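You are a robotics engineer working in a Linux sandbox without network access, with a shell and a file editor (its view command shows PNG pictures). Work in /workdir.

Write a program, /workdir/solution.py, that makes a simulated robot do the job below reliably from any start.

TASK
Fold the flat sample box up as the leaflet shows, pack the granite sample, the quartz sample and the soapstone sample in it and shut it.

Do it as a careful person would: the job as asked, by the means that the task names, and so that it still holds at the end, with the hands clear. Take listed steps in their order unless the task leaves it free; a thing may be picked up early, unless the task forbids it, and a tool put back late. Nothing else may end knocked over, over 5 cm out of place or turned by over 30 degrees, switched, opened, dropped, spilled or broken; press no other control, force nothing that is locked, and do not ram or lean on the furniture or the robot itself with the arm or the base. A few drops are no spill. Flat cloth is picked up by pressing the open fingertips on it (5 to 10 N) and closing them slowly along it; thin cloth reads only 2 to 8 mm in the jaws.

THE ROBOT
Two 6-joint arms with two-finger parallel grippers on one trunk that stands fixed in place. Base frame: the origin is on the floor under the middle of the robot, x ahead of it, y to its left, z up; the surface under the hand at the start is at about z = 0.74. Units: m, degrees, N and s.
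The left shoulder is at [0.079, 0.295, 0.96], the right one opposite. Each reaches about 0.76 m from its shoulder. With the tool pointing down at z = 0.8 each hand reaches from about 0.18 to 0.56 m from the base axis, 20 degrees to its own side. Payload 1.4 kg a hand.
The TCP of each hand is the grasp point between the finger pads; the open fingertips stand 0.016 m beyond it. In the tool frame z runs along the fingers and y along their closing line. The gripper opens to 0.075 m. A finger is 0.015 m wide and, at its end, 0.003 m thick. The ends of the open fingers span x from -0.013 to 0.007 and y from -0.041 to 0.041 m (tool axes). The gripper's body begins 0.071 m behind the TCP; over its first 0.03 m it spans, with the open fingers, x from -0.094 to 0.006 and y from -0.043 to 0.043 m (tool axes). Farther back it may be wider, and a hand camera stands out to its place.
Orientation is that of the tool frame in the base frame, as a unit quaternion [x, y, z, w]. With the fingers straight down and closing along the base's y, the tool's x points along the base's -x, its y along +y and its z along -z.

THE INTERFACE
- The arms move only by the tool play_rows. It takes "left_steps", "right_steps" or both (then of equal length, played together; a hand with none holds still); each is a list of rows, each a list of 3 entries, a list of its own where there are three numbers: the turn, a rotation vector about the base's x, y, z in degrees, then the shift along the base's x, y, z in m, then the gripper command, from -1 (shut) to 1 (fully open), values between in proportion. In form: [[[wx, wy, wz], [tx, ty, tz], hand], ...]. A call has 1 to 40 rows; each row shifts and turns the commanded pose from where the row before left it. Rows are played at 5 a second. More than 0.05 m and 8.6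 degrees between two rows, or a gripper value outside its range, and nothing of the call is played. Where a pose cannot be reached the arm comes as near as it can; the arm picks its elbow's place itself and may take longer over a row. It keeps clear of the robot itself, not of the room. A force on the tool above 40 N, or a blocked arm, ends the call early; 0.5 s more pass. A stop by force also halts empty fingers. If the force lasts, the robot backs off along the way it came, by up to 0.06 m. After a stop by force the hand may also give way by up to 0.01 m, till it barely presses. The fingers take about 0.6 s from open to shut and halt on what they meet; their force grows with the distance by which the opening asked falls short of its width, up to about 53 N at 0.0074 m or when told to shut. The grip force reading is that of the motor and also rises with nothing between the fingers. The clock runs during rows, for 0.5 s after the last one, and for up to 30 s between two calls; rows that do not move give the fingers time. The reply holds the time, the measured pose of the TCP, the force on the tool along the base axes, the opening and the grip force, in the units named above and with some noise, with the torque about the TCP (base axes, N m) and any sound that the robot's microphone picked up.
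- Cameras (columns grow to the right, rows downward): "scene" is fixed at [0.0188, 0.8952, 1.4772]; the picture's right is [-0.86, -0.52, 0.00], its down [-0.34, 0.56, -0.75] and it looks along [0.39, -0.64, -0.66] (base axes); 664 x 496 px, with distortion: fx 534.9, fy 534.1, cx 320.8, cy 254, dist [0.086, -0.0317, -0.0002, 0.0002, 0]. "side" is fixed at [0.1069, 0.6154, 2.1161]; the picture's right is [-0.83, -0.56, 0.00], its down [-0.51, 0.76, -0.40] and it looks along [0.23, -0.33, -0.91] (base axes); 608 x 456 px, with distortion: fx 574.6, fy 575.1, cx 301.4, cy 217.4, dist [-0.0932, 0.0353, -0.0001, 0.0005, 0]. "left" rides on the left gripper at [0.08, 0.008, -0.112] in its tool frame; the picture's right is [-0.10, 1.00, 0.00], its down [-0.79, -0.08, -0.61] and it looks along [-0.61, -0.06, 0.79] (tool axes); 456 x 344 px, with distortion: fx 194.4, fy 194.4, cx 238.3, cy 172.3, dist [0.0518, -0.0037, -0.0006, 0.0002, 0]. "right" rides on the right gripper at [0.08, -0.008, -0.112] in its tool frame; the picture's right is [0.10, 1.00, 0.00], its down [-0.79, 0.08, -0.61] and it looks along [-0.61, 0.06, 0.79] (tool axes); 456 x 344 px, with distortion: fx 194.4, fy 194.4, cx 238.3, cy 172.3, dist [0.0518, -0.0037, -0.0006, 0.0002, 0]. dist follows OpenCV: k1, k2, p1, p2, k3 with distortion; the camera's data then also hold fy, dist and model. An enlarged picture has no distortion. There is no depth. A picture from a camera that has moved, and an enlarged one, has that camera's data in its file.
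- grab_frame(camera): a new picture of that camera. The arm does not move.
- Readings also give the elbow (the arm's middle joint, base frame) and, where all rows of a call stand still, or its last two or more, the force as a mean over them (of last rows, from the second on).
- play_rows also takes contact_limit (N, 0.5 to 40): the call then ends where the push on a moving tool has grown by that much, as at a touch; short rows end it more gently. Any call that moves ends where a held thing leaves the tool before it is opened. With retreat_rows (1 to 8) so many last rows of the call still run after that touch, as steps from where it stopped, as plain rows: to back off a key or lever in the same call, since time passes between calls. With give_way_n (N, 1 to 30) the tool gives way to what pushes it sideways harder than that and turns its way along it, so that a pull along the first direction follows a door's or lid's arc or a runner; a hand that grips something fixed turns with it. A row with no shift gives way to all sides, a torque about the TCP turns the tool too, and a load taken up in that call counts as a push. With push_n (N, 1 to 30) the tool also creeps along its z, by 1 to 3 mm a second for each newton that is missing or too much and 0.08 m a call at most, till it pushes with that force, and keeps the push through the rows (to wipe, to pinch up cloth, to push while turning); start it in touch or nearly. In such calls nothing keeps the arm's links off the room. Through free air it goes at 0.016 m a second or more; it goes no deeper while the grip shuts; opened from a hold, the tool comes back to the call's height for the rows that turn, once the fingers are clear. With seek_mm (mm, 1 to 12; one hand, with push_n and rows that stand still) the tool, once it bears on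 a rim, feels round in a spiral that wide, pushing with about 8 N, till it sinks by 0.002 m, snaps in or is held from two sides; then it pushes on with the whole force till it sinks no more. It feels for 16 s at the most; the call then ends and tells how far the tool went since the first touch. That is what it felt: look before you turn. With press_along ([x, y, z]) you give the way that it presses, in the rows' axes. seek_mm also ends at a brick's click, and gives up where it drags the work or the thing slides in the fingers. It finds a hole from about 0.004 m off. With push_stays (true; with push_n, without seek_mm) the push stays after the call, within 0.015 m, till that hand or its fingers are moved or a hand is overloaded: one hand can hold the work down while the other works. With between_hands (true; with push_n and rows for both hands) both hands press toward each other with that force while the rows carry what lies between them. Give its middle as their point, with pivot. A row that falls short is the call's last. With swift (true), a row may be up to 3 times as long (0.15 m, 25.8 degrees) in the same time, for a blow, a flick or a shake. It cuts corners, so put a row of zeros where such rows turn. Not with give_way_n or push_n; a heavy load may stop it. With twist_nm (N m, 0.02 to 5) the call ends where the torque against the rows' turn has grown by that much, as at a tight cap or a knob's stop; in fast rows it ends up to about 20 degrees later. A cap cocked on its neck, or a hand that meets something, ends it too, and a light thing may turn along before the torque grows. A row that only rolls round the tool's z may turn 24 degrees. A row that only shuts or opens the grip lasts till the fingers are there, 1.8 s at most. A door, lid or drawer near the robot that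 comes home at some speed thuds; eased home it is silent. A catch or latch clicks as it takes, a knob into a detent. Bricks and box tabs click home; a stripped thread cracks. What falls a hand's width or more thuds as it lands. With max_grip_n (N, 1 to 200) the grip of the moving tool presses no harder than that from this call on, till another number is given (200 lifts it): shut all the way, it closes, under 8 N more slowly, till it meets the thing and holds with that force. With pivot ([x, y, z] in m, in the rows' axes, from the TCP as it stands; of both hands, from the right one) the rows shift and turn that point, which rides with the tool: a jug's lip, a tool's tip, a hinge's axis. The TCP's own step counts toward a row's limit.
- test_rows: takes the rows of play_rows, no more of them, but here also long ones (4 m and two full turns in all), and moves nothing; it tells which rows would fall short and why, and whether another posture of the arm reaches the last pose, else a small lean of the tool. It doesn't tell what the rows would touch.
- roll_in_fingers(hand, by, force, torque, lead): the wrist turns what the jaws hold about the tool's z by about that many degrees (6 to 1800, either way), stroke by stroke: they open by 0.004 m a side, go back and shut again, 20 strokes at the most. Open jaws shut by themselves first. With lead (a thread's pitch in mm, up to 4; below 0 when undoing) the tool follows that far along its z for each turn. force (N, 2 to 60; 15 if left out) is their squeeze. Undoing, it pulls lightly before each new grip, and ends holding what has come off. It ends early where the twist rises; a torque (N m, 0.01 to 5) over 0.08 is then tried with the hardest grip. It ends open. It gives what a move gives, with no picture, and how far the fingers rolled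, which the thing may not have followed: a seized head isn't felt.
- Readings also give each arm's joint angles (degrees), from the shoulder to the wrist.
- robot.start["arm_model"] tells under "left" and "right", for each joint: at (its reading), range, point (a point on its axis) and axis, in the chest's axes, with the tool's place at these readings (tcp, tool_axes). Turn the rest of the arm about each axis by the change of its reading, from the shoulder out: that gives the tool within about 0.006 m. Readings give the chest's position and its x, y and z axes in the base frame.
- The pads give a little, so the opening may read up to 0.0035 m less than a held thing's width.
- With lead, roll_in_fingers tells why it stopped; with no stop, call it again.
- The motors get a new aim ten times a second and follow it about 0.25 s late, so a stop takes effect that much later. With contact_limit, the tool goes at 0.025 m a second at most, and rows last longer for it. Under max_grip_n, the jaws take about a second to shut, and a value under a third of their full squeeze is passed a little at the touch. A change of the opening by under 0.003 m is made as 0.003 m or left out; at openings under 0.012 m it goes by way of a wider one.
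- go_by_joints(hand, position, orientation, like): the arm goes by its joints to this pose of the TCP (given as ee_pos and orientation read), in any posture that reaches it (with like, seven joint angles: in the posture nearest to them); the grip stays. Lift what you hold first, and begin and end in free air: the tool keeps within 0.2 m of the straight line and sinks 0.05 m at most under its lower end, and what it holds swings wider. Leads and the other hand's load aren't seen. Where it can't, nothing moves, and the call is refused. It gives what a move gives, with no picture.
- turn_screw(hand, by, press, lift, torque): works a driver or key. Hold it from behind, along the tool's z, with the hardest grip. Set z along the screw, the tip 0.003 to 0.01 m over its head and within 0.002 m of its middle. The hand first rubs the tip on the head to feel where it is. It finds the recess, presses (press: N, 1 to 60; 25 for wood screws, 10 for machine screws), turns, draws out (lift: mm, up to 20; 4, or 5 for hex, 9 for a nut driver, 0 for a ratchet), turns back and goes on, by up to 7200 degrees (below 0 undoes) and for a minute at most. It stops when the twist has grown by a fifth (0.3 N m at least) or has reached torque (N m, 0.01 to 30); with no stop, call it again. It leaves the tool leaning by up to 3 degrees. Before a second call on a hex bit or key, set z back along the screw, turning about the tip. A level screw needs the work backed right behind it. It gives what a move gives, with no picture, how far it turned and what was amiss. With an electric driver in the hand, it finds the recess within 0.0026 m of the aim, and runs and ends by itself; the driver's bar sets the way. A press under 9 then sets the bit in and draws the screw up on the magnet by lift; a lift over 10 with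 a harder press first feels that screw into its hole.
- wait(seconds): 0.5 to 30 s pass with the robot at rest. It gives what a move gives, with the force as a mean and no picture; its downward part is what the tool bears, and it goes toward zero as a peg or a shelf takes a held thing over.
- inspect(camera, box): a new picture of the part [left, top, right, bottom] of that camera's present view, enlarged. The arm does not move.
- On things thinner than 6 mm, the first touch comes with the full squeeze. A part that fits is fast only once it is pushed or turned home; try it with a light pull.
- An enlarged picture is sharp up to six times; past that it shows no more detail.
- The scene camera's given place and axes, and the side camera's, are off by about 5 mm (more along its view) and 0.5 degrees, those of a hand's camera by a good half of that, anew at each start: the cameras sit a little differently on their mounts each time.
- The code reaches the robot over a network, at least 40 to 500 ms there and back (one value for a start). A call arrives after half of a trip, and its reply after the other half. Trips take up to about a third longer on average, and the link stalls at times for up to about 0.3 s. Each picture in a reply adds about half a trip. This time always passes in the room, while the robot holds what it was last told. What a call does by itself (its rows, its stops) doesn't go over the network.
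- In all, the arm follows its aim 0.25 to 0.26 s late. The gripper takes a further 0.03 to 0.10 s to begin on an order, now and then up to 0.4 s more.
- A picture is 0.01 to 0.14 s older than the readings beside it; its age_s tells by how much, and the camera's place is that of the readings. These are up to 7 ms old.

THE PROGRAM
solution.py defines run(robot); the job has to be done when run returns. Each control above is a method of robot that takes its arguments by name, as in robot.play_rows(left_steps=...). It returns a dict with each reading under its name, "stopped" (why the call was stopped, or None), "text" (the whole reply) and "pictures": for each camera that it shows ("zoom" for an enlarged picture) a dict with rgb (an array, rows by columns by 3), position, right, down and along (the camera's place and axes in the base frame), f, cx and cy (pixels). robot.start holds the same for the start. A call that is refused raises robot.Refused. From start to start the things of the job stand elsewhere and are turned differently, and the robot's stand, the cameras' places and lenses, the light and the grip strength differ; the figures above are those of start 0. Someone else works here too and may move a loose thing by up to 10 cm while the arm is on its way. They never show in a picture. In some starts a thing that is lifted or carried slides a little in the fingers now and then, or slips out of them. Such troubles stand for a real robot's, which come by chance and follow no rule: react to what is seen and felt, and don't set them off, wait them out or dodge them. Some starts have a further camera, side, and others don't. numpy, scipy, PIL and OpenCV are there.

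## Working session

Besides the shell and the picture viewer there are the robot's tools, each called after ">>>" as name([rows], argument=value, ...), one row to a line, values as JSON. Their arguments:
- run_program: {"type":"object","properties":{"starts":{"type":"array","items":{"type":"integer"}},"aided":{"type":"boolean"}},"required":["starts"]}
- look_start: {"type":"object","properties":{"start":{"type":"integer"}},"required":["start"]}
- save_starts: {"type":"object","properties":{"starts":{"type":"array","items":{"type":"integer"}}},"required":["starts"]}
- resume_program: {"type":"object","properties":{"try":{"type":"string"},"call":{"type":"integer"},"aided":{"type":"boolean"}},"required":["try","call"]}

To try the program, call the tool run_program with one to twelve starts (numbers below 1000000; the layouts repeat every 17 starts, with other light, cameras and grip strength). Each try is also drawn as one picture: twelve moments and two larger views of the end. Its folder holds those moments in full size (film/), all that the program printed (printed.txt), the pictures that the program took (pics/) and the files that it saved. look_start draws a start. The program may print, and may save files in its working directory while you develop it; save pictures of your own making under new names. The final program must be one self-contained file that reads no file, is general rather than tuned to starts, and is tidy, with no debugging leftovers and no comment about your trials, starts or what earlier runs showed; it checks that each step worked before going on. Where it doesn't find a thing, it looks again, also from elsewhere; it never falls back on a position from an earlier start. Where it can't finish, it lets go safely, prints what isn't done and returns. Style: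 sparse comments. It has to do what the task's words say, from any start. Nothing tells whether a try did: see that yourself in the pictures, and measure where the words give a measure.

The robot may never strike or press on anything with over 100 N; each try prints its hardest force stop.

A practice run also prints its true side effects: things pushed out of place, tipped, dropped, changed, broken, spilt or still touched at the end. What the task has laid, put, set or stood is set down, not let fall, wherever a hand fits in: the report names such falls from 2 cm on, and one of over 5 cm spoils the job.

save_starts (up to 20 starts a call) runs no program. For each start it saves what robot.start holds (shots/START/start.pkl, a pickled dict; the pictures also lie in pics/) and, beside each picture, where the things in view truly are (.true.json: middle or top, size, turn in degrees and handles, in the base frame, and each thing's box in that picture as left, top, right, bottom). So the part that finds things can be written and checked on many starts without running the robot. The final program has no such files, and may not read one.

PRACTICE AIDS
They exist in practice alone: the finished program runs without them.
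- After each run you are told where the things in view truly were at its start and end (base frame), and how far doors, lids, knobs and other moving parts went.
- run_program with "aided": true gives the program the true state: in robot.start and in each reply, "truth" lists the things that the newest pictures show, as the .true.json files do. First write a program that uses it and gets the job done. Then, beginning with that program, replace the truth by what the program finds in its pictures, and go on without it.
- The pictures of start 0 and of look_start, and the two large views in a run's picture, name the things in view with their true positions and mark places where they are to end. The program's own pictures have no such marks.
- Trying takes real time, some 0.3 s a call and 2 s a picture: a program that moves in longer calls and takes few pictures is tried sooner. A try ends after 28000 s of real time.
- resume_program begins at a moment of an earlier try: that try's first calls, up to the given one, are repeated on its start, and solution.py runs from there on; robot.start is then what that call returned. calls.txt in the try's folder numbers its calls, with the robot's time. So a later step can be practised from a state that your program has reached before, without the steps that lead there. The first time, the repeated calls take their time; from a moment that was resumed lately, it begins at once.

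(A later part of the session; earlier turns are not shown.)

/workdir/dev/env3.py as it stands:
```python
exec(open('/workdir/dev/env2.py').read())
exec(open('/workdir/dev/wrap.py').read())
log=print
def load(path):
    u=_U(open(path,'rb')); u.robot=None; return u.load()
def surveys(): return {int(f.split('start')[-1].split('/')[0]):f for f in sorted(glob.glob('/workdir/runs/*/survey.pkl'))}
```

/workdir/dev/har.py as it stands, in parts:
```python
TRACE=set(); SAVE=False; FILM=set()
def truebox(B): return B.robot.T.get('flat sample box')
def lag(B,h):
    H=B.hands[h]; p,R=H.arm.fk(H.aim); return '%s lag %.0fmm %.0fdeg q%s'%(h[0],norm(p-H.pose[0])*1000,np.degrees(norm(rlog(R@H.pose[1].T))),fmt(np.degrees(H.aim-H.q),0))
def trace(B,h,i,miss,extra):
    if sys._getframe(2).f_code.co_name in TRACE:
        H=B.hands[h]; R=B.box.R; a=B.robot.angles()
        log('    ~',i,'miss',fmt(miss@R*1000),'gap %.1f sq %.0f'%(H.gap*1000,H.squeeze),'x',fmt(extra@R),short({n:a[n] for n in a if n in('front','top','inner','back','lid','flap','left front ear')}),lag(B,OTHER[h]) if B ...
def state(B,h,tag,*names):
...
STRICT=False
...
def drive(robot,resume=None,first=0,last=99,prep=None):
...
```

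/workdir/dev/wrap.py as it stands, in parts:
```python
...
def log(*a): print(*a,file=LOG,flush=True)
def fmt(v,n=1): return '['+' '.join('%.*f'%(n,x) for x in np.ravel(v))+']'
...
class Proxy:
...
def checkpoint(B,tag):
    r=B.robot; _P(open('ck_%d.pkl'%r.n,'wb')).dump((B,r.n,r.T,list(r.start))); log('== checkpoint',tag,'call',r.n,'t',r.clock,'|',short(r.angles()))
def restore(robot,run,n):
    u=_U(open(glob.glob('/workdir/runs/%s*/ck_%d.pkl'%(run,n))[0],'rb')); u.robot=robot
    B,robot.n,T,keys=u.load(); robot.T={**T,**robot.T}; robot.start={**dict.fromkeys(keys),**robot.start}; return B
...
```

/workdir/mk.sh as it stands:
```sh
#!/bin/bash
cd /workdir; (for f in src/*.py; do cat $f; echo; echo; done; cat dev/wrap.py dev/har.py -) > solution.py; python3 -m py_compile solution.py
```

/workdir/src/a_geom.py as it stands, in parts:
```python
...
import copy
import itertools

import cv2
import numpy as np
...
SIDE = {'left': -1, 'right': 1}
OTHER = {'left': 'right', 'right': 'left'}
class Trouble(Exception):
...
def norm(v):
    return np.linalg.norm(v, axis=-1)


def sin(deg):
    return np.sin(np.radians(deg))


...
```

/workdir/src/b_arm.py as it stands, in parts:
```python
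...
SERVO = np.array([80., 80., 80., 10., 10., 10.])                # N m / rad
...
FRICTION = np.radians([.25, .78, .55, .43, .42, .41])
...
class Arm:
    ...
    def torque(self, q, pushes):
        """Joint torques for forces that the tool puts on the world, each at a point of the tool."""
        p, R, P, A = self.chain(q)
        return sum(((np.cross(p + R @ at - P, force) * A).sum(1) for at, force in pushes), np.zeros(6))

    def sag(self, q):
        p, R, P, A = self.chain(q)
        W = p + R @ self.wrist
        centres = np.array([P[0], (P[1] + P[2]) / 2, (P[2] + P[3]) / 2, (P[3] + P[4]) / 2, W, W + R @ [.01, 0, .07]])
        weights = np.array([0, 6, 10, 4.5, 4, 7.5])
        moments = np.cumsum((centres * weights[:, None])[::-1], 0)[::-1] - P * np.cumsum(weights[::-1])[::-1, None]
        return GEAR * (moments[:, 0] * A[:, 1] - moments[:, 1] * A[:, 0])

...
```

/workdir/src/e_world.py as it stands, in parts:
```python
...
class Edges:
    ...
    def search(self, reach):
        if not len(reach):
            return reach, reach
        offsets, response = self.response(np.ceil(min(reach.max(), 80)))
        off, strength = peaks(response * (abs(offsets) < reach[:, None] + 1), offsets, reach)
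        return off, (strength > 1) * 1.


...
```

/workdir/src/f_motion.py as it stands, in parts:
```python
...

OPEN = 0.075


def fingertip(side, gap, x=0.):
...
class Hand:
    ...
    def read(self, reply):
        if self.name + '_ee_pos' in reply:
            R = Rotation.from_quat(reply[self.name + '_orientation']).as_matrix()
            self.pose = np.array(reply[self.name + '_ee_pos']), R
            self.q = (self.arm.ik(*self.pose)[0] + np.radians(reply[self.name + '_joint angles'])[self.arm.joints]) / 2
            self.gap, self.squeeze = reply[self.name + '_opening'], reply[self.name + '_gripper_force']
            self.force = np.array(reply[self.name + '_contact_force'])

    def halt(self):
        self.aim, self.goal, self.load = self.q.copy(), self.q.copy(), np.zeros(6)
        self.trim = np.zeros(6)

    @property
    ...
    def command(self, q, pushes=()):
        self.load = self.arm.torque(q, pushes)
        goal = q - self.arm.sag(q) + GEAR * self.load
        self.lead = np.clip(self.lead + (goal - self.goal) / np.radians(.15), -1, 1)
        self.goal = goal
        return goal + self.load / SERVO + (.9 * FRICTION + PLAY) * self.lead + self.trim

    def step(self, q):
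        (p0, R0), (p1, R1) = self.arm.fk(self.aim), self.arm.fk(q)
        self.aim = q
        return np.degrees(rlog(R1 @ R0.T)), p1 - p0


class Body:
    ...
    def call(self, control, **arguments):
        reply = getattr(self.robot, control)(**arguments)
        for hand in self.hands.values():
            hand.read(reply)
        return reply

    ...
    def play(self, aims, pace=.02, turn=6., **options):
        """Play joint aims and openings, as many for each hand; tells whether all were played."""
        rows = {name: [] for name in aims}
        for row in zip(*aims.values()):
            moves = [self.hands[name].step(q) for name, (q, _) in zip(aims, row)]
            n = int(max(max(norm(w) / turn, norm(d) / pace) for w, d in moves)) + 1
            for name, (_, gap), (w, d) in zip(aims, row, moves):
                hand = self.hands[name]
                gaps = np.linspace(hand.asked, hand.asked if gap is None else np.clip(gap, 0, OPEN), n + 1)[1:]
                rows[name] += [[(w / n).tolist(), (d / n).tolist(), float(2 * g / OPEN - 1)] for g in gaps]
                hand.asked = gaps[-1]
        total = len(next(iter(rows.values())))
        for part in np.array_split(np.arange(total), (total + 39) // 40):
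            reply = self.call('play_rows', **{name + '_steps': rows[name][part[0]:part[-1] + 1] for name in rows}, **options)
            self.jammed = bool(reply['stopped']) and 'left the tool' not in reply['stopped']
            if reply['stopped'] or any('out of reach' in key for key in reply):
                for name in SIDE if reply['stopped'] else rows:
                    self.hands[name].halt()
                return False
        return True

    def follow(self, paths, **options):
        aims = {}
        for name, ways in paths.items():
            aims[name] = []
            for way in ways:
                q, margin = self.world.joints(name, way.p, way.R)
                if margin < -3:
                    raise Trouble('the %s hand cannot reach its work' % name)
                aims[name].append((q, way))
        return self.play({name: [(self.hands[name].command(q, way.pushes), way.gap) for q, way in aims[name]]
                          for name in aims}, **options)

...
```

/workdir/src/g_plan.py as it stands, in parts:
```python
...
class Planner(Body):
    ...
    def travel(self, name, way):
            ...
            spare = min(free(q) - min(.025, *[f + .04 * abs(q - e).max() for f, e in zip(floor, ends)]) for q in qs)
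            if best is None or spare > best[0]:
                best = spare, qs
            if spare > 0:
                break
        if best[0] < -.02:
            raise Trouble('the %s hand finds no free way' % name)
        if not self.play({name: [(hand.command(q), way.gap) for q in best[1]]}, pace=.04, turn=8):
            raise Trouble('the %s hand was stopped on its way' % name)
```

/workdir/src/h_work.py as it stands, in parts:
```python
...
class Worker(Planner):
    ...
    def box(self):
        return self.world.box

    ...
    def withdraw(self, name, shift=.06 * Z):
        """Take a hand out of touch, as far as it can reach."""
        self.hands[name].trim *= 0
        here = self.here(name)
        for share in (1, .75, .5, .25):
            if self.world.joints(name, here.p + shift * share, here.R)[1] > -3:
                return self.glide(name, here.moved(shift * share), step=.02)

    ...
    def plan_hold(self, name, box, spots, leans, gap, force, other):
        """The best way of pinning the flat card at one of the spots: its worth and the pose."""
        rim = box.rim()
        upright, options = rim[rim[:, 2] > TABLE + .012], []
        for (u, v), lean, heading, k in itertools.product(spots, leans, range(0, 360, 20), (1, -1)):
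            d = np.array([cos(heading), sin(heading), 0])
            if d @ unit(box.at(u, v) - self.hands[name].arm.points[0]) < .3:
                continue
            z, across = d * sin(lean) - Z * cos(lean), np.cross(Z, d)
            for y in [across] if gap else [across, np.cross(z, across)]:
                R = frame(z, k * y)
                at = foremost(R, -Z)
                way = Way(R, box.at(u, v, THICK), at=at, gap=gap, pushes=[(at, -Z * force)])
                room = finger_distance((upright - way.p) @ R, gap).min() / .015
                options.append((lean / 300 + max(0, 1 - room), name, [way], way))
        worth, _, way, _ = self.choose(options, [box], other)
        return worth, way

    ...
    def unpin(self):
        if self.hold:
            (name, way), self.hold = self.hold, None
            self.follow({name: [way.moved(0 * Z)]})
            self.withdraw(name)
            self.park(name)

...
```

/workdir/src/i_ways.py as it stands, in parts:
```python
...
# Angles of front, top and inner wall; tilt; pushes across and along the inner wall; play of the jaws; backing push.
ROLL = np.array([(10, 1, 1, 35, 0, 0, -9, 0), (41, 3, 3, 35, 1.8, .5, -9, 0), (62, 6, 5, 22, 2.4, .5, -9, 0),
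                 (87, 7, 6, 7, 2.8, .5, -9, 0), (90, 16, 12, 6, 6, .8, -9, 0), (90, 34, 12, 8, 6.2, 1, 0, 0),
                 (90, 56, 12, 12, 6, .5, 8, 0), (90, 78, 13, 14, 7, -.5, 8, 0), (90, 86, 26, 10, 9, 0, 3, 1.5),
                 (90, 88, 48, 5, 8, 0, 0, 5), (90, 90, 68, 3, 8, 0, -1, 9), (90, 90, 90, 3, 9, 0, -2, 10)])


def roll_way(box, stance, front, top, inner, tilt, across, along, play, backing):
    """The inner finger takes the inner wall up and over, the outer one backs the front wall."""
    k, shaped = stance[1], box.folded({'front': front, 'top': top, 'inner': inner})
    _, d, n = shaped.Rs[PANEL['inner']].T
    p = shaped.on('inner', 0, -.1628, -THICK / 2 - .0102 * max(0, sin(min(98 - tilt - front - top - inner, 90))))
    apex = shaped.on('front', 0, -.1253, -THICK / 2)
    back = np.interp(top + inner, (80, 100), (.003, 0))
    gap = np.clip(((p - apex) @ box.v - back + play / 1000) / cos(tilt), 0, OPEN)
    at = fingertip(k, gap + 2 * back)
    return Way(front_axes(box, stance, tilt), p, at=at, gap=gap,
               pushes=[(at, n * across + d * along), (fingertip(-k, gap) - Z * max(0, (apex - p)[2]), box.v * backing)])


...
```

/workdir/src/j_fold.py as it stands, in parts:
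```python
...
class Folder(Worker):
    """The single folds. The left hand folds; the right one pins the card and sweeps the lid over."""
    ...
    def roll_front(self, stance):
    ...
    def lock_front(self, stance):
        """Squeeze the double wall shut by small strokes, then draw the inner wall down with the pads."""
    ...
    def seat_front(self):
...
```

View /tmp/a.png

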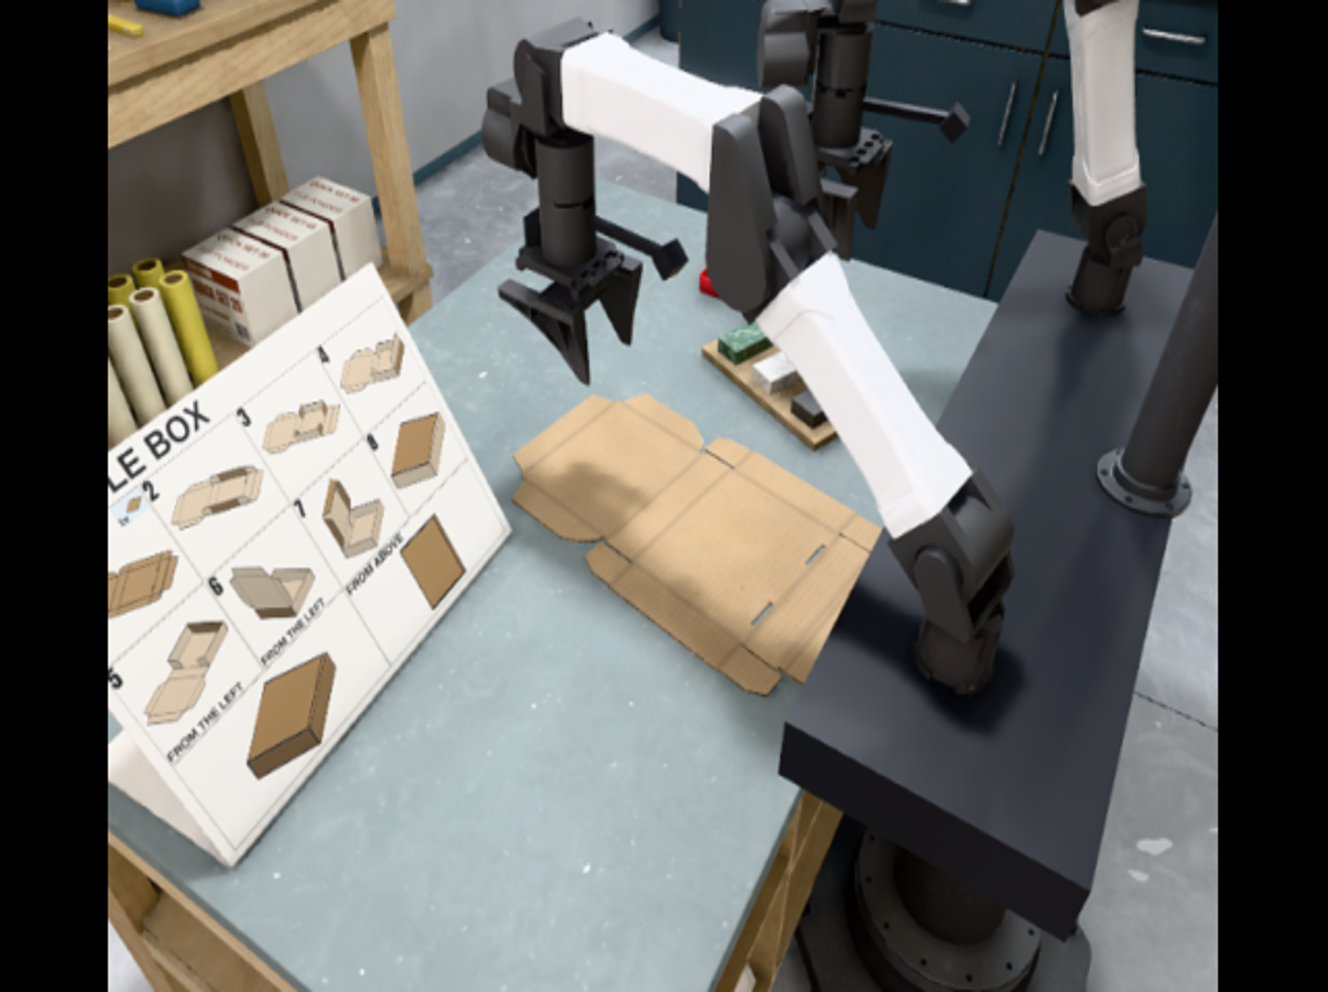

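```bash
cd /workdir && cat > /tmp/t.py <<'EOF'
exec(open('/workdir/dev/off.py').read())
B=load('/workdir/runs/063_start0/ck_207.pkl')[0]; W=B.world
for h in SIDE:
    k=W.SLOT[h]; print(h,fmt(np.degrees(W.x[k:k+6])),fmt(W.x[k+6:k+9]*1000),fmt(np.degrees(np.sqrt(np.diag(W.cov)[k:k+6]))))
print(np.degrees(B.hands['left'].arm.sag(np.radians([11,48,43,83,90,10]))))
EOF
OMP_NUM_THREADS=1 python3 /tmp/t.py
```

```text
left [0.3 -2.2 1.3 2.8 -0.8 -2.1] [18.5 -1.5 -4.4] [0.3 0.2 0.2 0.2 0.1 0.3]
right [-0.1 -1.0 0.2 0.7 -0.7 1.0] [5.8 0.8 0.4] [0.3 0.4 0.6 0.6 0.3 0.4]
[ 0.      1.3238  0.6411  0.0881  0.0065 -0.0007]
```

```bash
cd /workdir && python3 - <<'EOF'
p='src/f_motion.py'; s=open(p).read()
s=s.replace("""    def halt(self):
        self.aim, self.goal, self.load = self.q.copy(), self.q.copy(), np.zeros(6)
        self.trim = np.zeros(6)
""","""    def halt(self, aim=None):
        self.aim, self.goal, self.trim = self.q if aim is None else aim, self.q, np.zeros(6)
        self.load = SERVO * (self.aim - self.q)

    def relax(self):
        \"\"\"At rest in free air, the command can be no farther from the readings than friction allows.\"\"\"
        self.aim = self.q + np.clip(self.aim - self.q, -2 * FRICTION, 2 * FRICTION)
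""")
s=s.replace("""        self.load = self.arm.torque(q, pushes)
""","""        self.load = self.arm.torque(q, pushes)
        self.load /= max(1, abs(self.load / SERVO).max() / STRAIN)
""")
s=s.replace("OPEN = 0.075\n","OPEN = 0.075\nSTRAIN = np.radians(16)     # a joint that trails its command by much more counts as blocked\n")
old=s[s.index("        rows = {name: [] for name in aims}"):s.index("    def follow(")]
new='''        rows, passed = {name: [] for name in aims}, {name: [(self.hands[name].aim, self.hands[name].asked)] for name in aims}
        for row in zip(*aims.values()):
            moves = [self.hands[name].step(q) for name, (q, _) in zip(aims, row)]
            n = int(max(max(norm(w) / turn, norm(d) / pace) for w, d in moves)) + 1
            for name, (q, gap), (w, d) in zip(aims, row, moves):
                hand = self.hands[name]
                gaps = np.linspace(hand.asked, hand.asked if gap is None else np.clip(gap, 0, OPEN), n + 1)[1:]
                rows[name] += [[(w / n).tolist(), (d / n).tolist(), float(2 * g / OPEN - 1)] for g in gaps]
                passed[name] += zip(np.linspace(passed[name][-1][0], q, n + 1)[1:], gaps)
                hand.asked = gaps[-1]
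        total = len(next(iter(rows.values())))
        for part in np.array_split(np.arange(total), (total + 39) // 40):
            reply = self.call('play_rows', **{name + '_steps': rows[name][part[0]:part[-1] + 1] for name in rows}, **options)
            self.jammed = bool(reply['stopped']) and 'left the tool' not in reply['stopped']
            short = {key.split()[0]: str(reply[key]) for key in reply if 'out of reach' in key}
            if reply['stopped'] or short:
                last = re.search(r'row (\\d+)', reply['stopped'] or ' '.join(short.values()))
                i = part[0] + (min(int(last[1]), len(part)) if last else len(part))
                for name in rows:
                    (before, _), (aim, self.hands[name].asked) = passed[name][i - 1:i + 1]
                    self.hands[name].halt((before + aim) / 2 if name in short else aim)
                for name in SIDE if reply['stopped'] else ():
                    self.hands[name].halt()
                return False
        return True

'''
s=s.replace(old,new)
open(p,'w').write(s)
p='src/a_geom.py'; s=open(p).read()
s=s.replace("import itertools\n","import itertools\nimport re\n"); open(p,'w').write(s)
p='src/g_plan.py'; s=open(p).read()
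s=s.replace("""            raise Trouble('the %s hand was stopped on its way' % name)
""","""            raise Trouble('the %s hand was stopped on its way' % name)
        relax_log(self, name)  #dbg
        hand.relax()
""")
open(p,'w').write(s)
p='src/h_work.py'; s=open(p).read()
s=s.replace("here.R)[1] > -3:","here.R)[1] > 1:")
s=s.replace("pushes=[(at, -Z * force)])","pushes=[(at, (d * sin(lean) / 5 - Z) * force)])")
open(p,'w').write(s)
p='dev/har.py'; s=open(p).read()
s=s.replace("def trace(","""def relax_log(B,h):
    H=B.hands[h]; k=abs(H.aim-H.q)/FRICTION
    if k.max()>1.9: log('   relax #%d'%B.robot.n,h,fmt(np.degrees(H.aim-H.q)))
def trace(""",1)
open(p,'w').write(s)
EOF
echo "def relax_log(*a): pass" >> dev/off.py
./mk.sh <<'EOF'
SAVE=True; STRICT=True; TRACE={'roll_front','shut_lid'}
def run(robot): drive(robot,('063',207),3)
EOF
```

```text
(no output)
```

>>> resume_program(try="063_start0", call=207, aided=true)

```text
start 0: the program ran to its end; ended at 459 s after 54 calls; force stops 0; side effects: sample box is still touched; sample box inner is still touched; picture: runs/068_start0/film.png
truly, at the start (base frame, m): flat sample box middle [0.327, 0.181, 0.741], turned -100.0 degrees; granite sample middle [0.325, -0.084, 0.764], turned -21.0 degrees; flat sample box inside top [0.329, 0.181, 0.743], turned -100.0 degrees; quartz sample middle [0.396, -0.114, 0.764], turned -26.0 degrees; soapstone sample middle [0.468, -0.145, 0.764], turned -22.0 degrees; stone sample board middle [0.396, -0.114, 0.747], turned -23.0 degrees; flat sample box left side middle [0.348, 0.298, 0.741], turned to 0.0 degrees (shut 90.0, open 0.0); flat sample box back wall middle [0.429, 0.163, 0.741], turned to -0.0 degrees (shut 90.0, open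 0.0); flat sample box front wall middle [0.225, 0.2, 0.741], turned to -0.0 degrees (shut 90.0, open 0.0); flat sample box left back ear middle [0.449, 0.28, 0.741], turned to 0.0 degrees (shut 90.0, open 0.0); flat sample box left front ear middle [0.244, 0.316, 0.741], turned to -0.0 degrees (shut 90.0, open 0.0); flat sample box wall top middle [0.201, 0.204, 0.741], turned to -0.0 degrees (shut 90.0, open 0.0); flat sample box right side middle [0.306, 0.065, 0.741], turned to 0.0 degrees (shut 90.0, open 0.0); flat sample box inner wall middle [0.177, 0.208, 0.741], turned to -0.0 degrees (shut 90.0, open 0.0); flat sample box right back ear middle [0.407, 0.047, 0.741], turned to 0.0 degrees (shut 90.0, open 0.0); flat sample box right front ear middle [0.203, 0.084, 0.741], turned to -0.0 degrees (shut 90.0, open 0.0)
truly, at the end (base frame, m): flat sample box middle [0.374, 0.341, 0.741], turned 178.0 degrees; granite sample middle [0.325, -0.084, 0.764], turned -21.0 degrees; flat sample box inside top [0.374, 0.339, 0.743], turned 178.0 degrees; quartz sample middle [0.396, -0.114, 0.764], turned -26.0 degrees; soapstone sample middle [0.468, -0.145, 0.764], turned -22.0 degrees; flat sample box inner wall middle [0.376, 0.391, 0.788], turned to 4.3 degrees (shut 90.0, open 0.0); flat sample box wall top middle [0.377, 0.416, 0.785], turned to 76.5 degrees (shut 90.0, open 0.0); flat sample box back wall middle [0.37, 0.237, 0.741], turned to 0.0 degrees (shut 90.0, open 0.0); flat sample box front wall middle [0.377, 0.421, 0.763], turned to 93.9 degrees (shut 90.0, open 0.0); flat sample box right back ear middle [0.296, 0.265, 0.766], turned to 90.0 degrees (shut 90.0, open 0.0); flat sample box left back ear middle [0.446, 0.258, 0.766], turned to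 86.0 degrees (shut 90.0, open 0.0); flat sample box right front ear middle [0.297, 0.403, 0.765], turned to 132.9 degrees (shut 90.0, open 0.0); flat sample box left front ear middle [0.455, 0.398, 0.765], turned to 132.5 degrees (shut 90.0, open 0.0); flat sample box right side middle [0.275, 0.344, 0.763], turned to 82.6 degrees (shut 90.0, open 0.0); flat sample box lid middle [0.367, 0.139, 0.742], turned to -0.0 degrees (shut 90.0, open 0.0); flat sample box left side middle [0.473, 0.337, 0.763], turned to 82.6 degrees (shut 90.0, open 0.0)
truly, parts that move: flat sample box left side turns from 90 (shut) to 0 (open) degrees: 0 at the start, 0 to 82.6 on the way, 82.6 at the end; flat sample box back wall turns from 90 (shut) to 0 (open) degrees: -0 at the start, -0.1 to -0 on the way, 0 at the end; flat sample box front wall turns from 90 (shut) to 0 (open) degrees: -0 at the start, -0 to 97.1 on the way, 93.9 at the end; flat sample box left back ear turns from 90 (shut) to 0 (open) degrees: 0 at the start, 0 to 86 on the way, 86 at the end; flat sample box left front ear turns from 90 (shut) to 0 (open) degrees: -0 at the start, -0 to 132.8 on the way, 132.5 at the end; flat sample box wall top turns from 90 (shut) to 0 (open) degrees: -0 at the start, -0 to 76.5 on the way, 76.5 at the end; flat sample box right side turns from 90 (shut) to 0 (open) degrees: 0 at the start, 0 to 82.6 on the way, 82.6 at the end; flat sample box inner wall turns from 90 (shut) to 0 (open) degrees: -0 at the start, -0 to 14.8 on the way, 4.3 at the end
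STRICT
```

```bash
cd /workdir && ./lg "" 180
```

```text
#### 068_start0
front (10, -1) 0.88
   relax #208 right [0.1 0.8 -0.4 -1.0 -0.2 0.5]
  lifted #223 tip [0 -106 80] gap 55.1 sq 1 F [-1 -6 1] 46 10 9
  look #226 lesc 0.60 [-3 -4 -0] 20/19 -2/1 -2/1 sc 83 83 [20 0 0] 
    ~ 0 miss [0.8 2.4 -0.9] gap 0.0 sq 41 x [0.0 0.0 0.0] front=27 top=2 inner=1 lfe=88 r lag 217mm 33deg q[-0 11 5 16 6 -3]
    ~ 2 miss [0.9 0.8 -1.4] gap 0.0 sq 41 x [0.0 0.2 -0.3] front=35 top=4 inner=3 lfe=88 r lag 211mm 31deg q[-0 11 5 15 6 -3]
    ~ 4 miss [1.4 -1.0 -2.3] gap 0.0 sq 41 x [0.0 0.4 -0.5] front=42 top=5 inner=4 lfe=88 r lag 210mm 31deg q[-0 11 4 15 6 -2]
    ~ 6 miss [0.8 -1.2 -0.8] gap 0.0 sq 40 x [0.2 0.4 -0.9] front=49 top=7 inner=6 lfe=88 r lag 207mm 30deg q[-0 11 5 14 6 -2]
    ~ 8 miss [0.6 -2.0 -0.7] gap 0.0 sq 41 x [0.2 0.3 -1.0] front=57 top=7 inner=6 lfe=88 r lag 208mm 31deg q[-0 11 4 15 6 -2]
    ~ 10 miss [0.1 -2.9 0.2] gap 0.0 sq 40 x [0.3 0.1 -1.1] front=66 top=7 inner=6 lfe=88 r lag 207mm 30deg q[-0 11 4 15 6 -2]
    ~ 12 miss [-0.2 -1.9 1.0] gap 0.0 sq 41 x [0.4 -0.2 -0.9] front=74 top=7 inner=6 lfe=88 r lag 207mm 31deg q[-0 11 4 15 6 -2]
    ~ 14 miss [-0.8 -2.5 0.7] gap 0.0 sq 41 x [0.5 -0.4 -0.6] front=84 top=7 inner=6 lfe=88 r lag 208mm 31deg q[-0 11 4 14 6 -2]
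    ~ 16 miss [-1.9 -2.4 1.0] gap 0.0 sq 41 x [0.5 -0.6 -0.5] front=91 top=7 inner=6 lfe=92 r lag 207mm 31deg q[-0 11 4 15 6 -2]
    ~ 18 miss [-2.7 -2.2 0.4] gap 0.0 sq 41 x [0.5 -0.7 -0.3] front=92 top=10 inner=8 lfe=107 r lag 202mm 29deg q[-0 11 4 14 6 -2]
    ~ 20 miss [-2.6 0.5 0.6] gap 7.0 sq 0 x [0.3 -0.9 -0.3] front=94 top=14 inner=11 lfe=119 r lag 201mm 29deg q[-0 11 4 14 5 -2]
    ~ 22 miss [-1.8 -1.0 0.4] gap 17.4 sq 0 x [0.1 -0.8 -0.3] front=95 top=19 inner=13 lfe=126 r lag 204mm 30deg q[0 11 4 14 6 -2]
    ~ 24 miss [-1.1 -1.7 0.6] gap 25.7 sq 0 x [0.0 -0.8 -0.3] front=96 top=28 inner=13 lfe=128 r lag 208mm 31deg q[-0 11 4 15 6 -2]
    ~ 26 miss [-1.5 -1.0 -0.9] gap 33.8 sq 0 x [0.0 -1.0 -0.1] front=97 top=33 inner=13 lfe=128 r lag 212mm 32deg q[-0 11 4 15 6 -3]
    ~ 28 miss [-1.7 -2.1 0.1] gap 39.8 sq 0 x [-0.1 -1.0 -0.5] front=97 top=45 inner=13 lfe=125 r lag 216mm 33deg q[-0 11 4 16 6 -3]
    ~ 30 miss [-2.2 -1.5 -0.6] gap 42.9 sq 1 x [-0.2 -1.2 -0.6] front=97 top=53 inner=13 lfe=122 r lag 219mm 33deg q[-0 11 5 17 6 -3]
    ~ 32 miss [-2.2 0.7 -4.7] gap 46.3 sq 1 x [-0.4 -1.3 -0.9] front=97 top=55 inner=13 lfe=124 r lag 222mm 34deg q[-0 11 5 17 6 -3]
    ~ 34 miss [-1.7 0.4 -8.7] gap 46.3 sq 1 x [-0.8 -1.1 -2.5] front=97 top=57 inner=14 lfe=126 r lag 224mm 34deg q[-0 11 5 18 6 -3]
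    ~ 36 miss [-1.3 2.2 -13.8] gap 46.3 sq 1 x [-0.8 -0.4 -2.9] front=97 top=58 inner=14 lfe=127 r lag 225mm 35deg q[-0 11 5 18 6 -3]
    ~ 38 miss [-1.3 0.3 -18.2] gap 40.8 sq 1 x [-0.7 -0.0 -2.9] front=96 top=60 inner=15 lfe=128 r lag 226mm 35deg q[-0 11 5 18 6 -3]
    ~ 40 miss [-1.3 -1.2 -21.9] gap 38.2 sq 2 x [-0.6 0.0 -2.9] front=96 top=61 inner=15 lfe=129 r lag 226mm 35deg q[-0 11 5 18 6 -3]
    ~ 42 miss [-1.1 -4.6 -25.4] gap 33.0 sq 3 x [-0.6 -0.0 -2.9] front=96 top=63 inner=15 lfe=130 r lag 224mm 34deg q[-0 11 5 18 6 -3]
    ~ 44 miss [-1.2 -5.5 -28.7] gap 29.9 sq 4 x [-0.6 -0.1 -2.9] front=96 top=65 inner=13 lfe=131 r lag 223mm 34deg q[-0 11 4 17 6 -3]
    ~ 46 miss [-0.4 -7.3 -31.4] gap 26.3 sq 7 x [-0.6 -0.2 -2.9] front=95 top=67 inner=11 lfe=131 r lag 217mm 33deg q[-0 11 4 17 6 -3]
    ~ 48 miss [-0.4 -9.3 -33.6] gap 22.4 sq 9 x [-0.6 -0.2 -2.9] front=95 top=70 inner=8 lfe=132 r lag 214mm 32deg q[-0 11 5 16 6 -3]
    ~ 50 miss [-0.3 -11.3 -35.0] gap 17.2 sq 8 x [-0.5 -0.3 -2.9] front=95 top=72 inner=7 lfe=132 r lag 215mm 32deg q[-0 11 5 16 6 -3]
    ~ 52 miss [0.1 -12.5 -35.7] gap 11.4 sq 6 x [-0.5 -0.3 -2.9] front=95 top=74 inner=6 lfe=133 r lag 217mm 33deg q[-0 11 4 16 6 -3]
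    ~ 54 miss [0.3 -13.0 -35.6] gap 7.8 sq 4 x [-0.5 -0.4 -2.9] front=94 top=74 inner=5 lfe=133 r lag 217mm 33deg q[-0 11 4 16 6 -3]
  squeezed #261 tip [-1 -67 49] gap 0.0 sq 41 F [3 5 24] 94 76 4
TROUBLE the inner wall does not come down
   at #261 front=94 top=76 inner=4 left=83 lfe=132 lbe=86 right=83 rfe=133 rbe=90
end front=94 top=76 inner=4 left=83 lfe=132 lbe=86 right=83 rfe=133 rbe=90
```

```bash
cd /workdir && python3 - <<'EOF'
p='src/h_work.py'; s=open(p).read()
s=s.replace("pushes=[(at, (d * sin(lean) / 5 - Z) * force)])","pushes=[(at, -Z * force)])")
open(p,'w').write(s)
p='dev/har.py'; s=open(p).read()
s=s.replace(",lag(B,OTHER[h]) if B.hold else '')",",'box',fmt(((np.array(truebox(B)['centre'])-B.box.p)@R*1000)[:2],0))")
open(p,'w').write(s)
p='src/i_ways.py'; s=open(p).read()
old=s[s.index("ROLL = np.array("):s.index("def roll_way")]
new='''ROLL = np.array([(10, 1, 1, 35, 0, 0, -9, 0), (41, 3, 3, 35, 1.8, .5, -9, 0), (62, 6, 5, 22, 2.4, .5, -9, 0),
                 (87, 7, 6, 7, 2.8, .5, -9, 0), (90, 16, 12, 6, 6, .5, -9, 0), (89, 34, 12, 8, 6, -.8, 0, 0),
                 (85, 56, 12, 12, 6, -2, 8, 0), (86, 78, 13, 14, 7, -1.5, 8, 0), (88, 86, 26, 10, 9, -.5, 3, 1.5),
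                 (90, 88, 48, 5, 8, 0, 0, 5), (90, 90, 68, 3, 8, 0, -1, 9), (90, 90, 90, 3, 9, 0, -2, 10)])


'''
s=s.replace(old,new); open(p,'w').write(s)
EOF
./mk.sh <<'EOF'
SAVE=True; STRICT=True; TRACE={'roll_front','shut_lid'}
_r=Folder.roll_front
def rf(B,st): checkpoint(B,'roll %s'%(st,)); _r(B,st)
Folder.roll_front=rf
def run(robot): drive(robot,('063',207),3)
EOF
```

```text
(no output)
```

>>> resume_program(try="063_start0", call=207, aided=true)

```text
start 0: the program ran to its end; ended at 482 s after 66 calls; force stops 1, the hardest at 42 N; side effects: sample box is still touched; sample box front is still touched; sample box roll is still touched; sample box inner is still touched; picture: runs/069_start0/film.png
truly, at the start (base frame, m): flat sample box middle [0.327, 0.181, 0.741], turned -100.0 degrees; granite sample middle [0.325, -0.084, 0.764], turned -21.0 degrees; flat sample box inside top [0.329, 0.181, 0.743], turned -100.0 degrees; quartz sample middle [0.396, -0.114, 0.764], turned -26.0 degrees; soapstone sample middle [0.468, -0.145, 0.764], turned -22.0 degrees; stone sample board middle [0.396, -0.114, 0.747], turned -23.0 degrees; flat sample box left side middle [0.348, 0.298, 0.741], turned to 0.0 degrees (shut 90.0, open 0.0); flat sample box back wall middle [0.429, 0.163, 0.741], turned to -0.0 degrees (shut 90.0, open 0.0); flat sample box front wall middle [0.225, 0.2, 0.741], turned to -0.0 degrees (shut 90.0, open 0.0); flat sample box left back ear middle [0.449, 0.28, 0.741], turned to 0.0 degrees (shut 90.0, open 0.0); flat sample box left front ear middle [0.244, 0.316, 0.741], turned to -0.0 degrees (shut 90.0, open 0.0); flat sample box wall top middle [0.201, 0.204, 0.741], turned to -0.0 degrees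 (shut 90.0, open 0.0); flat sample box right side middle [0.306, 0.065, 0.741], turned to 0.0 degrees (shut 90.0, open 0.0); flat sample box inner wall middle [0.177, 0.208, 0.741], turned to -0.0 degrees (shut 90.0, open 0.0); flat sample box right back ear middle [0.407, 0.047, 0.741], turned to 0.0 degrees (shut 90.0, open 0.0); flat sample box right front ear middle [0.203, 0.084, 0.741], turned to -0.0 degrees (shut 90.0, open 0.0)
truly, at the end (base frame, m): flat sample box middle [0.373, 0.339, 0.741], turned 178.0 degrees; granite sample middle [0.325, -0.084, 0.764], turned -21.0 degrees; flat sample box inside top [0.373, 0.337, 0.743], turned 178.0 degrees; quartz sample middle [0.396, -0.114, 0.764], turned -26.0 degrees; soapstone sample middle [0.468, -0.145, 0.764], turned -22.0 degrees; flat sample box wall top middle [0.376, 0.418, 0.788], turned to 22.0 degrees (shut 90.0, open 0.0); flat sample box back wall middle [0.369, 0.235, 0.741], turned to 0.0 degrees (shut 90.0, open 0.0); flat sample box inner wall middle [0.375, 0.409, 0.771], turned to 134.9 degrees (shut 90.0, open 0.0); flat sample box front wall middle [0.376, 0.42, 0.763], turned to 90.6 degrees (shut 90.0, open 0.0); flat sample box right back ear middle [0.297, 0.263, 0.763], turned to 90.0 degrees (shut 90.0, open 0.0); flat sample box right front ear middle [0.306, 0.419, 0.763], turned to 90.0 degrees (shut 90.0, open 0.0); flat sample box left back ear middle [0.442, 0.256, 0.763], turned to 86.0 degrees (shut 90.0, open 0.0); flat sample box left front ear middle [0.445, 0.414, 0.763], turned to 89.9 degrees (shut 90.0, open 0.0); flat sample box right side middle [0.276, 0.342, 0.763], turned to 89.8 degrees (shut 90.0, open 0.0); flat sample box lid middle [0.365, 0.137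, 0.741], turned to -0.0 degrees (shut 90.0, open 0.0); flat sample box left side middle [0.469, 0.335, 0.763], turned to 89.8 degrees (shut 90.0, open 0.0)
truly, parts that move: flat sample box left side turns from 90 (shut) to 0 (open) degrees: 0 at the start, 0 to 89.8 on the way, 89.8 at the end; flat sample box back wall turns from 90 (shut) to 0 (open) degrees: -0 at the start, -0.1 to -0 on the way, 0 at the end; flat sample box front wall turns from 90 (shut) to 0 (open) degrees: -0 at the start, -0 to 96.5 on the way, 90.6 at the end; flat sample box left back ear turns from 90 (shut) to 0 (open) degrees: 0 at the start, 0 to 86 on the way, 86 at the end; flat sample box left front ear turns from 90 (shut) to 0 (open) degrees: -0 at the start, -0 to 127.7 on the way, 89.9 at the end; flat sample box wall top turns from 90 (shut) to 0 (open) degrees: -0 at the start, -0 to 60.8 on the way, 22 at the end; flat sample box right side turns from 90 (shut) to 0 (open) degrees: 0 at the start, 0 to 90.9 on the way, 89.8 at the end; flat sample box inner wall turns from 90 (shut) to 0 (open) degrees: -0 at the start, -0 to 134.9 on the way, 134.9 at the end
STRICT
```

```bash
cd /workdir && ./lg "" 180
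```

```text
#### 069_start0
front (10, -1) 0.88
   relax #208 right [0.3 1.0 -0.7 -0.9 -0.0 0.6]
  lifted #226 tip [1 -106 81] gap 55.1 sq 1 F [-3 -7 0] 47 10 9
  look #229 lesc 0.60 [-3 -4 -0] 20/19 -2/1 -2/1 sc 83 82 [20 0 0] 
== checkpoint roll (10, -1) call 229 t 419.3 | front=19 left=82 lfe=88 lbe=86 right=81 rfe=94 rbe=90
    ~ 0 miss [0.8 2.5 0.2] gap 0.0 sq 40 x [0.0 0.0 0.0] front=27 top=1 lfe=88 box [-2 -4]
    ~ 2 miss [0.9 1.5 0.3] gap 0.0 sq 41 x [0.0 0.2 -0.1] front=34 top=3 inner=3 lfe=88 box [-2 -4]
    ~ 4 miss [1.0 -1.5 -1.4] gap 0.0 sq 41 x [0.1 0.3 -0.1] front=42 top=6 inner=4 lfe=88 box [-2 -4]
    ~ 6 miss [0.6 -2.4 -0.8] gap 0.0 sq 41 x [0.2 0.2 -0.2] front=49 top=7 inner=6 lfe=88 box [-2 -4]
    ~ 8 miss [0.4 -2.7 -0.3] gap 0.0 sq 41 x [0.3 0.0 -0.3] front=57 top=7 inner=6 lfe=88 box [-2 -4]
    ~ 10 miss [-0.1 -3.4 0.1] gap 0.0 sq 41 x [0.4 -0.2 -0.2] front=66 top=7 inner=6 lfe=88 box [-2 -4]
    ~ 12 miss [-0.4 -1.5 1.3] gap 0.0 sq 41 x [0.5 -0.5 -0.1] front=73 top=7 inner=6 lfe=88 box [-2 -4]
    ~ 14 miss [-0.8 -1.9 1.3] gap 0.0 sq 41 x [0.5 -0.7 0.3] front=82 top=7 inner=6 lfe=88 box [-2 -4]
    ~ 16 miss [-1.6 -3.0 1.1] gap 0.0 sq 41 x [0.6 -0.8 0.6] front=91 top=7 inner=6 lfe=91 box [-2 -4]
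    ~ 18 miss [-1.5 -2.1 0.4] gap 0.0 sq 41 x [0.6 -1.1 0.9] front=92 top=10 inner=8 lfe=105 box [-2 -4]
    ~ 20 miss [-2.2 0.3 0.1] gap 7.0 sq 0 x [0.5 -1.3 0.9] front=93 top=13 inner=10 lfe=115 box [-2 -4]
    ~ 22 miss [-1.4 -1.9 0.1] gap 17.4 sq 0 x [0.3 -1.2 0.8] front=94 top=18 inner=13 lfe=124 box [-2 -4]
    ~ 24 miss [-1.1 -3.9 -1.3] gap 26.8 sq 0 x [0.3 -1.3 0.8] front=96 top=25 inner=13 lfe=126 box [-2 -4]
    ~ 26 miss [-0.8 -7.7 -0.8] gap 34.6 sq 0 x [0.2 -1.7 0.3] front=96 top=36 inner=13 lfe=128 box [-2 -4]
    ~ 28 miss [-1.0 -8.4 0.9] gap 41.6 sq 0 x [0.3 -2.3 0.1] front=96 top=47 inner=13 lfe=122 box [-2 -4]
    ~ 30 miss [-1.1 -6.8 -1.9] gap 41.9 sq 1 x [0.4 -2.9 0.5] front=95 top=54 inner=13 lfe=117 box [-2 -4]
    ~ 32 miss [-1.3 -5.2 -3.4] gap 45.2 sq 2 x [0.4 -3.0 -0.1] front=95 top=58 inner=14 lfe=119 box [-2 -4]
    ~ 34 miss [-0.6 -3.9 -7.9] gap 45.2 sq 2 x [0.2 -2.8 -1.0] front=95 top=59 inner=15 lfe=120 box [-2 -4]
    ~ 36 miss [-0.6 -1.9 -12.5] gap 45.2 sq 2 x [-0.2 -1.9 -2.3] front=95 top=60 inner=17 lfe=121 box [-2 -4]
    ~ 38 miss [-0.3 -3.6 -16.3] gap 40.0 sq 2 x [-0.4 -0.9 -2.8] front=94 top=61 inner=19 lfe=122 box [-2 -4]
    ~ 40 miss [-0.3 -3.8 -19.6] gap 38.2 sq 6 x [-0.5 -0.4 -2.9] front=94 top=59 inner=24 lfe=122 box [-2 -4]
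    ~ 42 miss [0.3 -2.9 -23.4] gap 34.1 sq 6 x [-0.5 -0.2 -2.9] front=94 top=58 inner=28 lfe=122 box [-2 -4]
    ~ 44 miss [0.1 -3.1 -26.2] gap 32.5 sq 19 x [-0.6 -0.2 -2.9] front=93 top=55 inner=33 lfe=122 box [-2 -4]
    ~ 46 miss [0.2 -2.9 -28.5] gap 29.9 sq 26 x [-0.6 -0.2 -2.9] front=93 top=49 inner=42 lfe=122 box [-2 -4]
    ~ 48 miss [0.8 -3.9 -30.8] gap 28.1 sq 45 x [-0.6 -0.2 -2.9] front=93 top=45 inner=48 lfe=121 box [-2 -4]
    ~ 50 miss [0.7 -6.4 -32.0] gap 26.3 sq 53 x [-0.6 -0.2 -2.9] front=93 top=40 inner=55 lfe=120 box [-3 -4]
    ~ 52 miss [0.7 -7.5 -33.0] gap 25.0 sq 49 x [-0.5 -0.3 -2.9] front=93 top=35 inner=62 lfe=119 box [-3 -4]
    ~ 54 miss [0.4 -8.3 -32.8] gap 23.9 sq 43 x [-0.5 -0.3 -2.9] front=92 top=33 inner=65 lfe=119 box [-3 -4]
  squeezed #265 tip [-1 -72 46] gap 20.0 sq 53 F [5 0 24] 92 17 88
   #271 play_rows STOP stopped in row 1 (left hand): the force on the tool passed its limit at 42 N {}
  squeezed #273 tip [2 -80 41] gap 6.5 sq 48 F [7 3 31] 91 22 135
TROUBLE the inner wall does not come down
   at #273 front=91 top=22 inner=135 left=90 lfe=90 lbe=86 right=90 rfe=90 rbe=90
end front=91 top=22 inner=135 left=90 lfe=90 lbe=86 right=90 rfe=90 rbe=90
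```

```bash
cd /workdir && python3 - <<'EOF'
p='src/i_ways.py'; s=open(p).read()
old=s[s.index("ROLL = np.array("):s.index("def roll_way")]
new='''ROLL = np.array([(10, 1, 1, 35, 0, 0, -9, 0), (41, 3, 3, 35, 1.8, .5, -9, 0), (62, 6, 5, 22, 2.4, .5, -9, 0),
                 (87, 7, 6, 7, 2.8, .5, -9, 0), (90, 16, 12, 6, 6, .8, -9, 0), (90, 34, 12, 8, 6.2, 2, 0, 0),
                 (88, 54, 12, 12, 6.2, 2.8, 8, 0), (88, 78, 13, 14, 7, .3, 8, 0), (89, 86, 26, 10, 9, 0, 3, 1.5),
                 (90, 88, 48, 5, 8, 0, 0, 5), (90, 90, 68, 3, 8, 0, -1, 9), (90, 90, 90, 3, 9, 0, -2, 10)])


'''
s=s.replace(old,new); open(p,'w').write(s)
EOF
cat > /tmp/roll.txt <<'EOF'
SAVE=True; STRICT=True; TRACE={'roll_front'}
def run(robot):
    global CUR
    robot=Proxy(robot); CUR=B=restore(robot,'069',229); st=(10,-1)
    B.world.x[B.world.BOX+1]+=DY
    try:
        B.roll_front(st); B.lock_front(st); B.unpin(); B.seat_front(); checkpoint(B,'front')
    except Trouble as t: log('TROUBLE',t)
EOF
(echo DY=0; cat /tmp/roll.txt) | ./mk.sh
```

```text
(no output)
```

>>> resume_program(try="069_start0", call=22, aided=true)

```text
start 0: the program ran to its end; ended at 88 s after 38 calls; force stops 0; side effects: sample box is still touched; picture: runs/070_start0/film.png
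truly, at the start (base frame, m): flat sample box middle [0.327, 0.181, 0.741], turned -100.0 degrees; granite sample middle [0.325, -0.084, 0.764], turned -21.0 degrees; flat sample box inside top [0.329, 0.181, 0.743], turned -100.0 degrees; quartz sample middle [0.396, -0.114, 0.764], turned -26.0 degrees; soapstone sample middle [0.468, -0.145, 0.764], turned -22.0 degrees; stone sample board middle [0.396, -0.114, 0.747], turned -23.0 degrees; flat sample box left side middle [0.348, 0.298, 0.741], turned to 0.0 degrees (shut 90.0, open 0.0); flat sample box back wall middle [0.429, 0.163, 0.741], turned to -0.0 degrees (shut 90.0, open 0.0); flat sample box front wall middle [0.225, 0.2, 0.741], turned to -0.0 degrees (shut 90.0, open 0.0); flat sample box left back ear middle [0.449, 0.28, 0.741], turned to 0.0 degrees (shut 90.0, open 0.0); flat sample box left front ear middle [0.244, 0.316, 0.741], turned to -0.0 degrees (shut 90.0, open 0.0); flat sample box wall top middle [0.201, 0.204, 0.741], turned to -0.0 degrees (shut 90.0, open 0.0); flat sample box right side middle [0.306, 0.065, 0.741], turned to 0.0 degrees (shut 90.0, open 0.0); flat sample box inner wall middle [0.177, 0.208, 0.741], turned to -0.0 degrees (shut 90.0, open 0.0); flat sample box right back ear middle [0.407, 0.047, 0.741], turned to 0.0 degrees (shut 90.0, open 0.0); flat sample box right front ear middle [0.203, 0.084, 0.741], turned to -0.0 degrees (shut 90.0, open 0.0)
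truly, at the end (base frame, m): flat sample box middle [0.347, 0.277, 0.741], turned -117.0 degrees; granite sample middle [0.323, -0.094, 0.764], turned -18.0 degrees; flat sample box inside top [0.349, 0.276, 0.743], turned -117.0 degrees; quartz sample middle [0.396, -0.121, 0.764], turned -23.0 degrees; soapstone sample middle [0.469, -0.148, 0.764], turned -19.0 degrees; flat sample box right side middle [0.293, 0.172, 0.742], turned to 0.7 degrees (shut 90.0, open 0.0); flat sample box right back ear middle [0.385, 0.125, 0.742], turned to 0.0 degrees (shut 90.0, open 0.0); flat sample box back wall middle [0.439, 0.23, 0.741], turned to 0.0 degrees (shut 90.0, open 0.0); flat sample box front wall middle [0.255, 0.324, 0.742], turned to 0.0 degrees (shut 90.0, open 0.0); flat sample box right front ear middle [0.2, 0.22, 0.742], turned to 0.0 degrees (shut 90.0, open 0.0); flat sample box wall top middle [0.233, 0.336, 0.742], turned to 0.0 degrees (shut 90.0, open 0.0); flat sample box left side middle [0.401, 0.382, 0.742], turned to 0.1 degrees (shut 90.0, open 0.0); flat sample box inner wall middle [0.212, 0.347, 0.742], turned to -0.0 degrees (shut 90.0, open 0.0); flat sample box right lid wing middle [0.479, 0.088, 0.742], turned to 0.0 degrees (shut 90.0, open 0.0); flat sample box lid middle [0.526, 0.185, 0.742], turned to -0.0 degrees (shut 90.0, open 0.0); flat sample box left back ear middle [0.492, 0.335, 0.742], turned to 0.1 degrees (shut 90.0, open 0.0)
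truly, parts that move: flat sample box left side turns from 90 (shut) to 0 (open) degrees: 0 at the start, 0 to 0.1 on the way, 0.1 at the end; flat sample box back wall turns from 90 (shut) to 0 (open) degrees: -0 at the start, -0 to -0 on the way, 0 at the end; flat sample box front wall turns from 90 (shut) to 0 (open) degrees: -0 at the start, -0 to -0 on the way, 0 at the end; flat sample box left back ear turns from 90 (shut) to 0 (open) degrees: 0 at the start, 0 to 0.1 on the way, 0.1 at the end; flat sample box left front ear turns from 90 (shut) to 0 (open) degrees: -0 at the start, -0 to -0 on the way, 0 at the end; flat sample box wall top turns from 90 (shut) to 0 (open) degrees: -0 at the start, -0 to -0 on the way, 0 at the end; flat sample box right side turns from 90 (shut) to 0 (open) degrees: 0 at the start, 0 to 0.7 on the way, 0.7 at the end; flat sample box inner wall turns from 90 (shut) to 0 (open) degrees: -0 at the start, -0 to -0 on the way, -0 at the end
```

```bash
cd /workdir && head -3 runs/069_start0/calls.txt; tail -2 runs/069_start0/calls.txt; ./lg "" 180
```

```text
1 2.4 s play_rows
2 2.6 s grab_frame
3 4.5 s play_rows
272 480.6 s play_rows
273 482.3 s play_rows
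#### 070_start0
    ~ 0 miss [-91.1 -252.2 28.7] gap 0.0 sq 40 x [0.0 0.0 0.0]  box [25 68]
    ~ 2 miss [-87.8 -242.9 24.8] gap 0.0 sq 41 x [0.2 -2.1 2.2]  box [25 68]
    ~ 4 miss [-85.2 -240.2 28.1] gap 0.0 sq 41 x [0.2 -2.2 2.1]  box [25 68]
    ~ 6 miss [-77.9 -237.0 28.4] gap 0.0 sq 41 x [0.1 -2.1 2.1]  box [25 68]
    ~ 8 miss [-71.6 -234.0 28.9] gap 0.0 sq 41 x [0.0 -2.2 2.0]  box [25 68]
    ~ 10 miss [-63.1 -232.6 26.6] gap 0.0 sq 40 x [-0.1 -2.4 1.8]  box [25 68]
    ~ 12 miss [-52.2 -230.5 22.9] gap 0.0 sq 41 x [-0.3 -2.6 1.5]  box [25 68]
    ~ 14 miss [-46.3 -230.0 22.3] gap 0.0 sq 41 x [-0.5 -2.8 0.9]  box [25 68]
    ~ 16 miss [-41.1 -234.9 23.5] gap 0.0 sq 41 x [-0.7 -2.9 0.4]  box [25 68]
    ~ 18 miss [-42.9 -241.0 26.4] gap 0.0 sq 41 x [-0.8 -2.9 0.2]  box [25 68]
    ~ 20 miss [-47.2 -247.1 33.5] gap 8.8 sq 0 x [-0.8 -2.9 0.3]  box [25 68]
    ~ 22 miss [-47.2 -243.2 35.7] gap 17.2 sq 0 x [-0.8 -2.8 0.8]  box [25 68]
    ~ 24 miss [-43.7 -231.8 36.2] gap 27.3 sq 0 x [-0.8 -2.7 0.9]  box [25 68]
    ~ 26 miss [-41.3 -222.4 36.2] gap 34.8 sq 0 x [-0.8 -2.8 0.9]  box [25 68]
    ~ 28 miss [-42.1 -213.1 38.1] gap 40.8 sq 0 x [-0.7 -2.8 0.9]  box [25 68]
    ~ 30 miss [-46.1 -212.1 40.8] gap 43.7 sq 0 x [-0.7 -2.8 1.0]  box [25 68]
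    ~ 32 miss [-47.9 -211.4 41.4] gap 46.8 sq 0 x [-0.7 -2.7 1.1]  box [25 68]
    ~ 34 miss [-47.0 -210.2 37.6] gap 46.8 sq 0 x [-0.7 -2.7 1.2]  box [25 68]
    ~ 36 miss [-44.2 -209.1 32.4] gap 43.7 sq 0 x [-0.8 -2.7 1.0]  box [25 68]
    ~ 38 miss [-43.3 -209.6 28.1] gap 40.8 sq 0 x [-0.8 -2.8 0.5]  box [25 67]
    ~ 40 miss [-42.7 -210.4 24.1] gap 37.7 sq 0 x [-0.9 -2.9 0.1]  box [25 66]
    ~ 42 miss [-41.7 -212.5 20.4] gap 34.6 sq 0 x [-0.9 -2.9 -0.2]  box [24 66]
    ~ 44 miss [-40.9 -215.9 17.9] gap 28.9 sq 0 x [-0.9 -2.8 -0.5]  box [24 65]
    ~ 46 miss [-40.7 -220.2 15.7] gap 24.7 sq 0 x [-0.9 -2.8 -0.7]  box [24 64]
    ~ 48 miss [-40.6 -223.8 13.9] gap 21.3 sq 0 x [-0.8 -2.8 -0.8]  box [23 64]
    ~ 50 miss [-41.3 -226.3 13.1] gap 15.1 sq 0 x [-0.8 -2.8 -0.9]  box [23 64]
    ~ 52 miss [-41.6 -227.4 12.6] gap 10.4 sq 0 x [-0.8 -2.7 -0.9]  box [22 62]
    ~ 54 miss [-40.9 -227.4 13.1] gap 7.3 sq 1 x [-0.8 -2.7 -0.9]  box [21 60]
  squeezed #267 tip [40 150 -1] gap 0.0 sq 39 F [-0 6 12] 0 0 0
TROUBLE the inner wall does not come down
```

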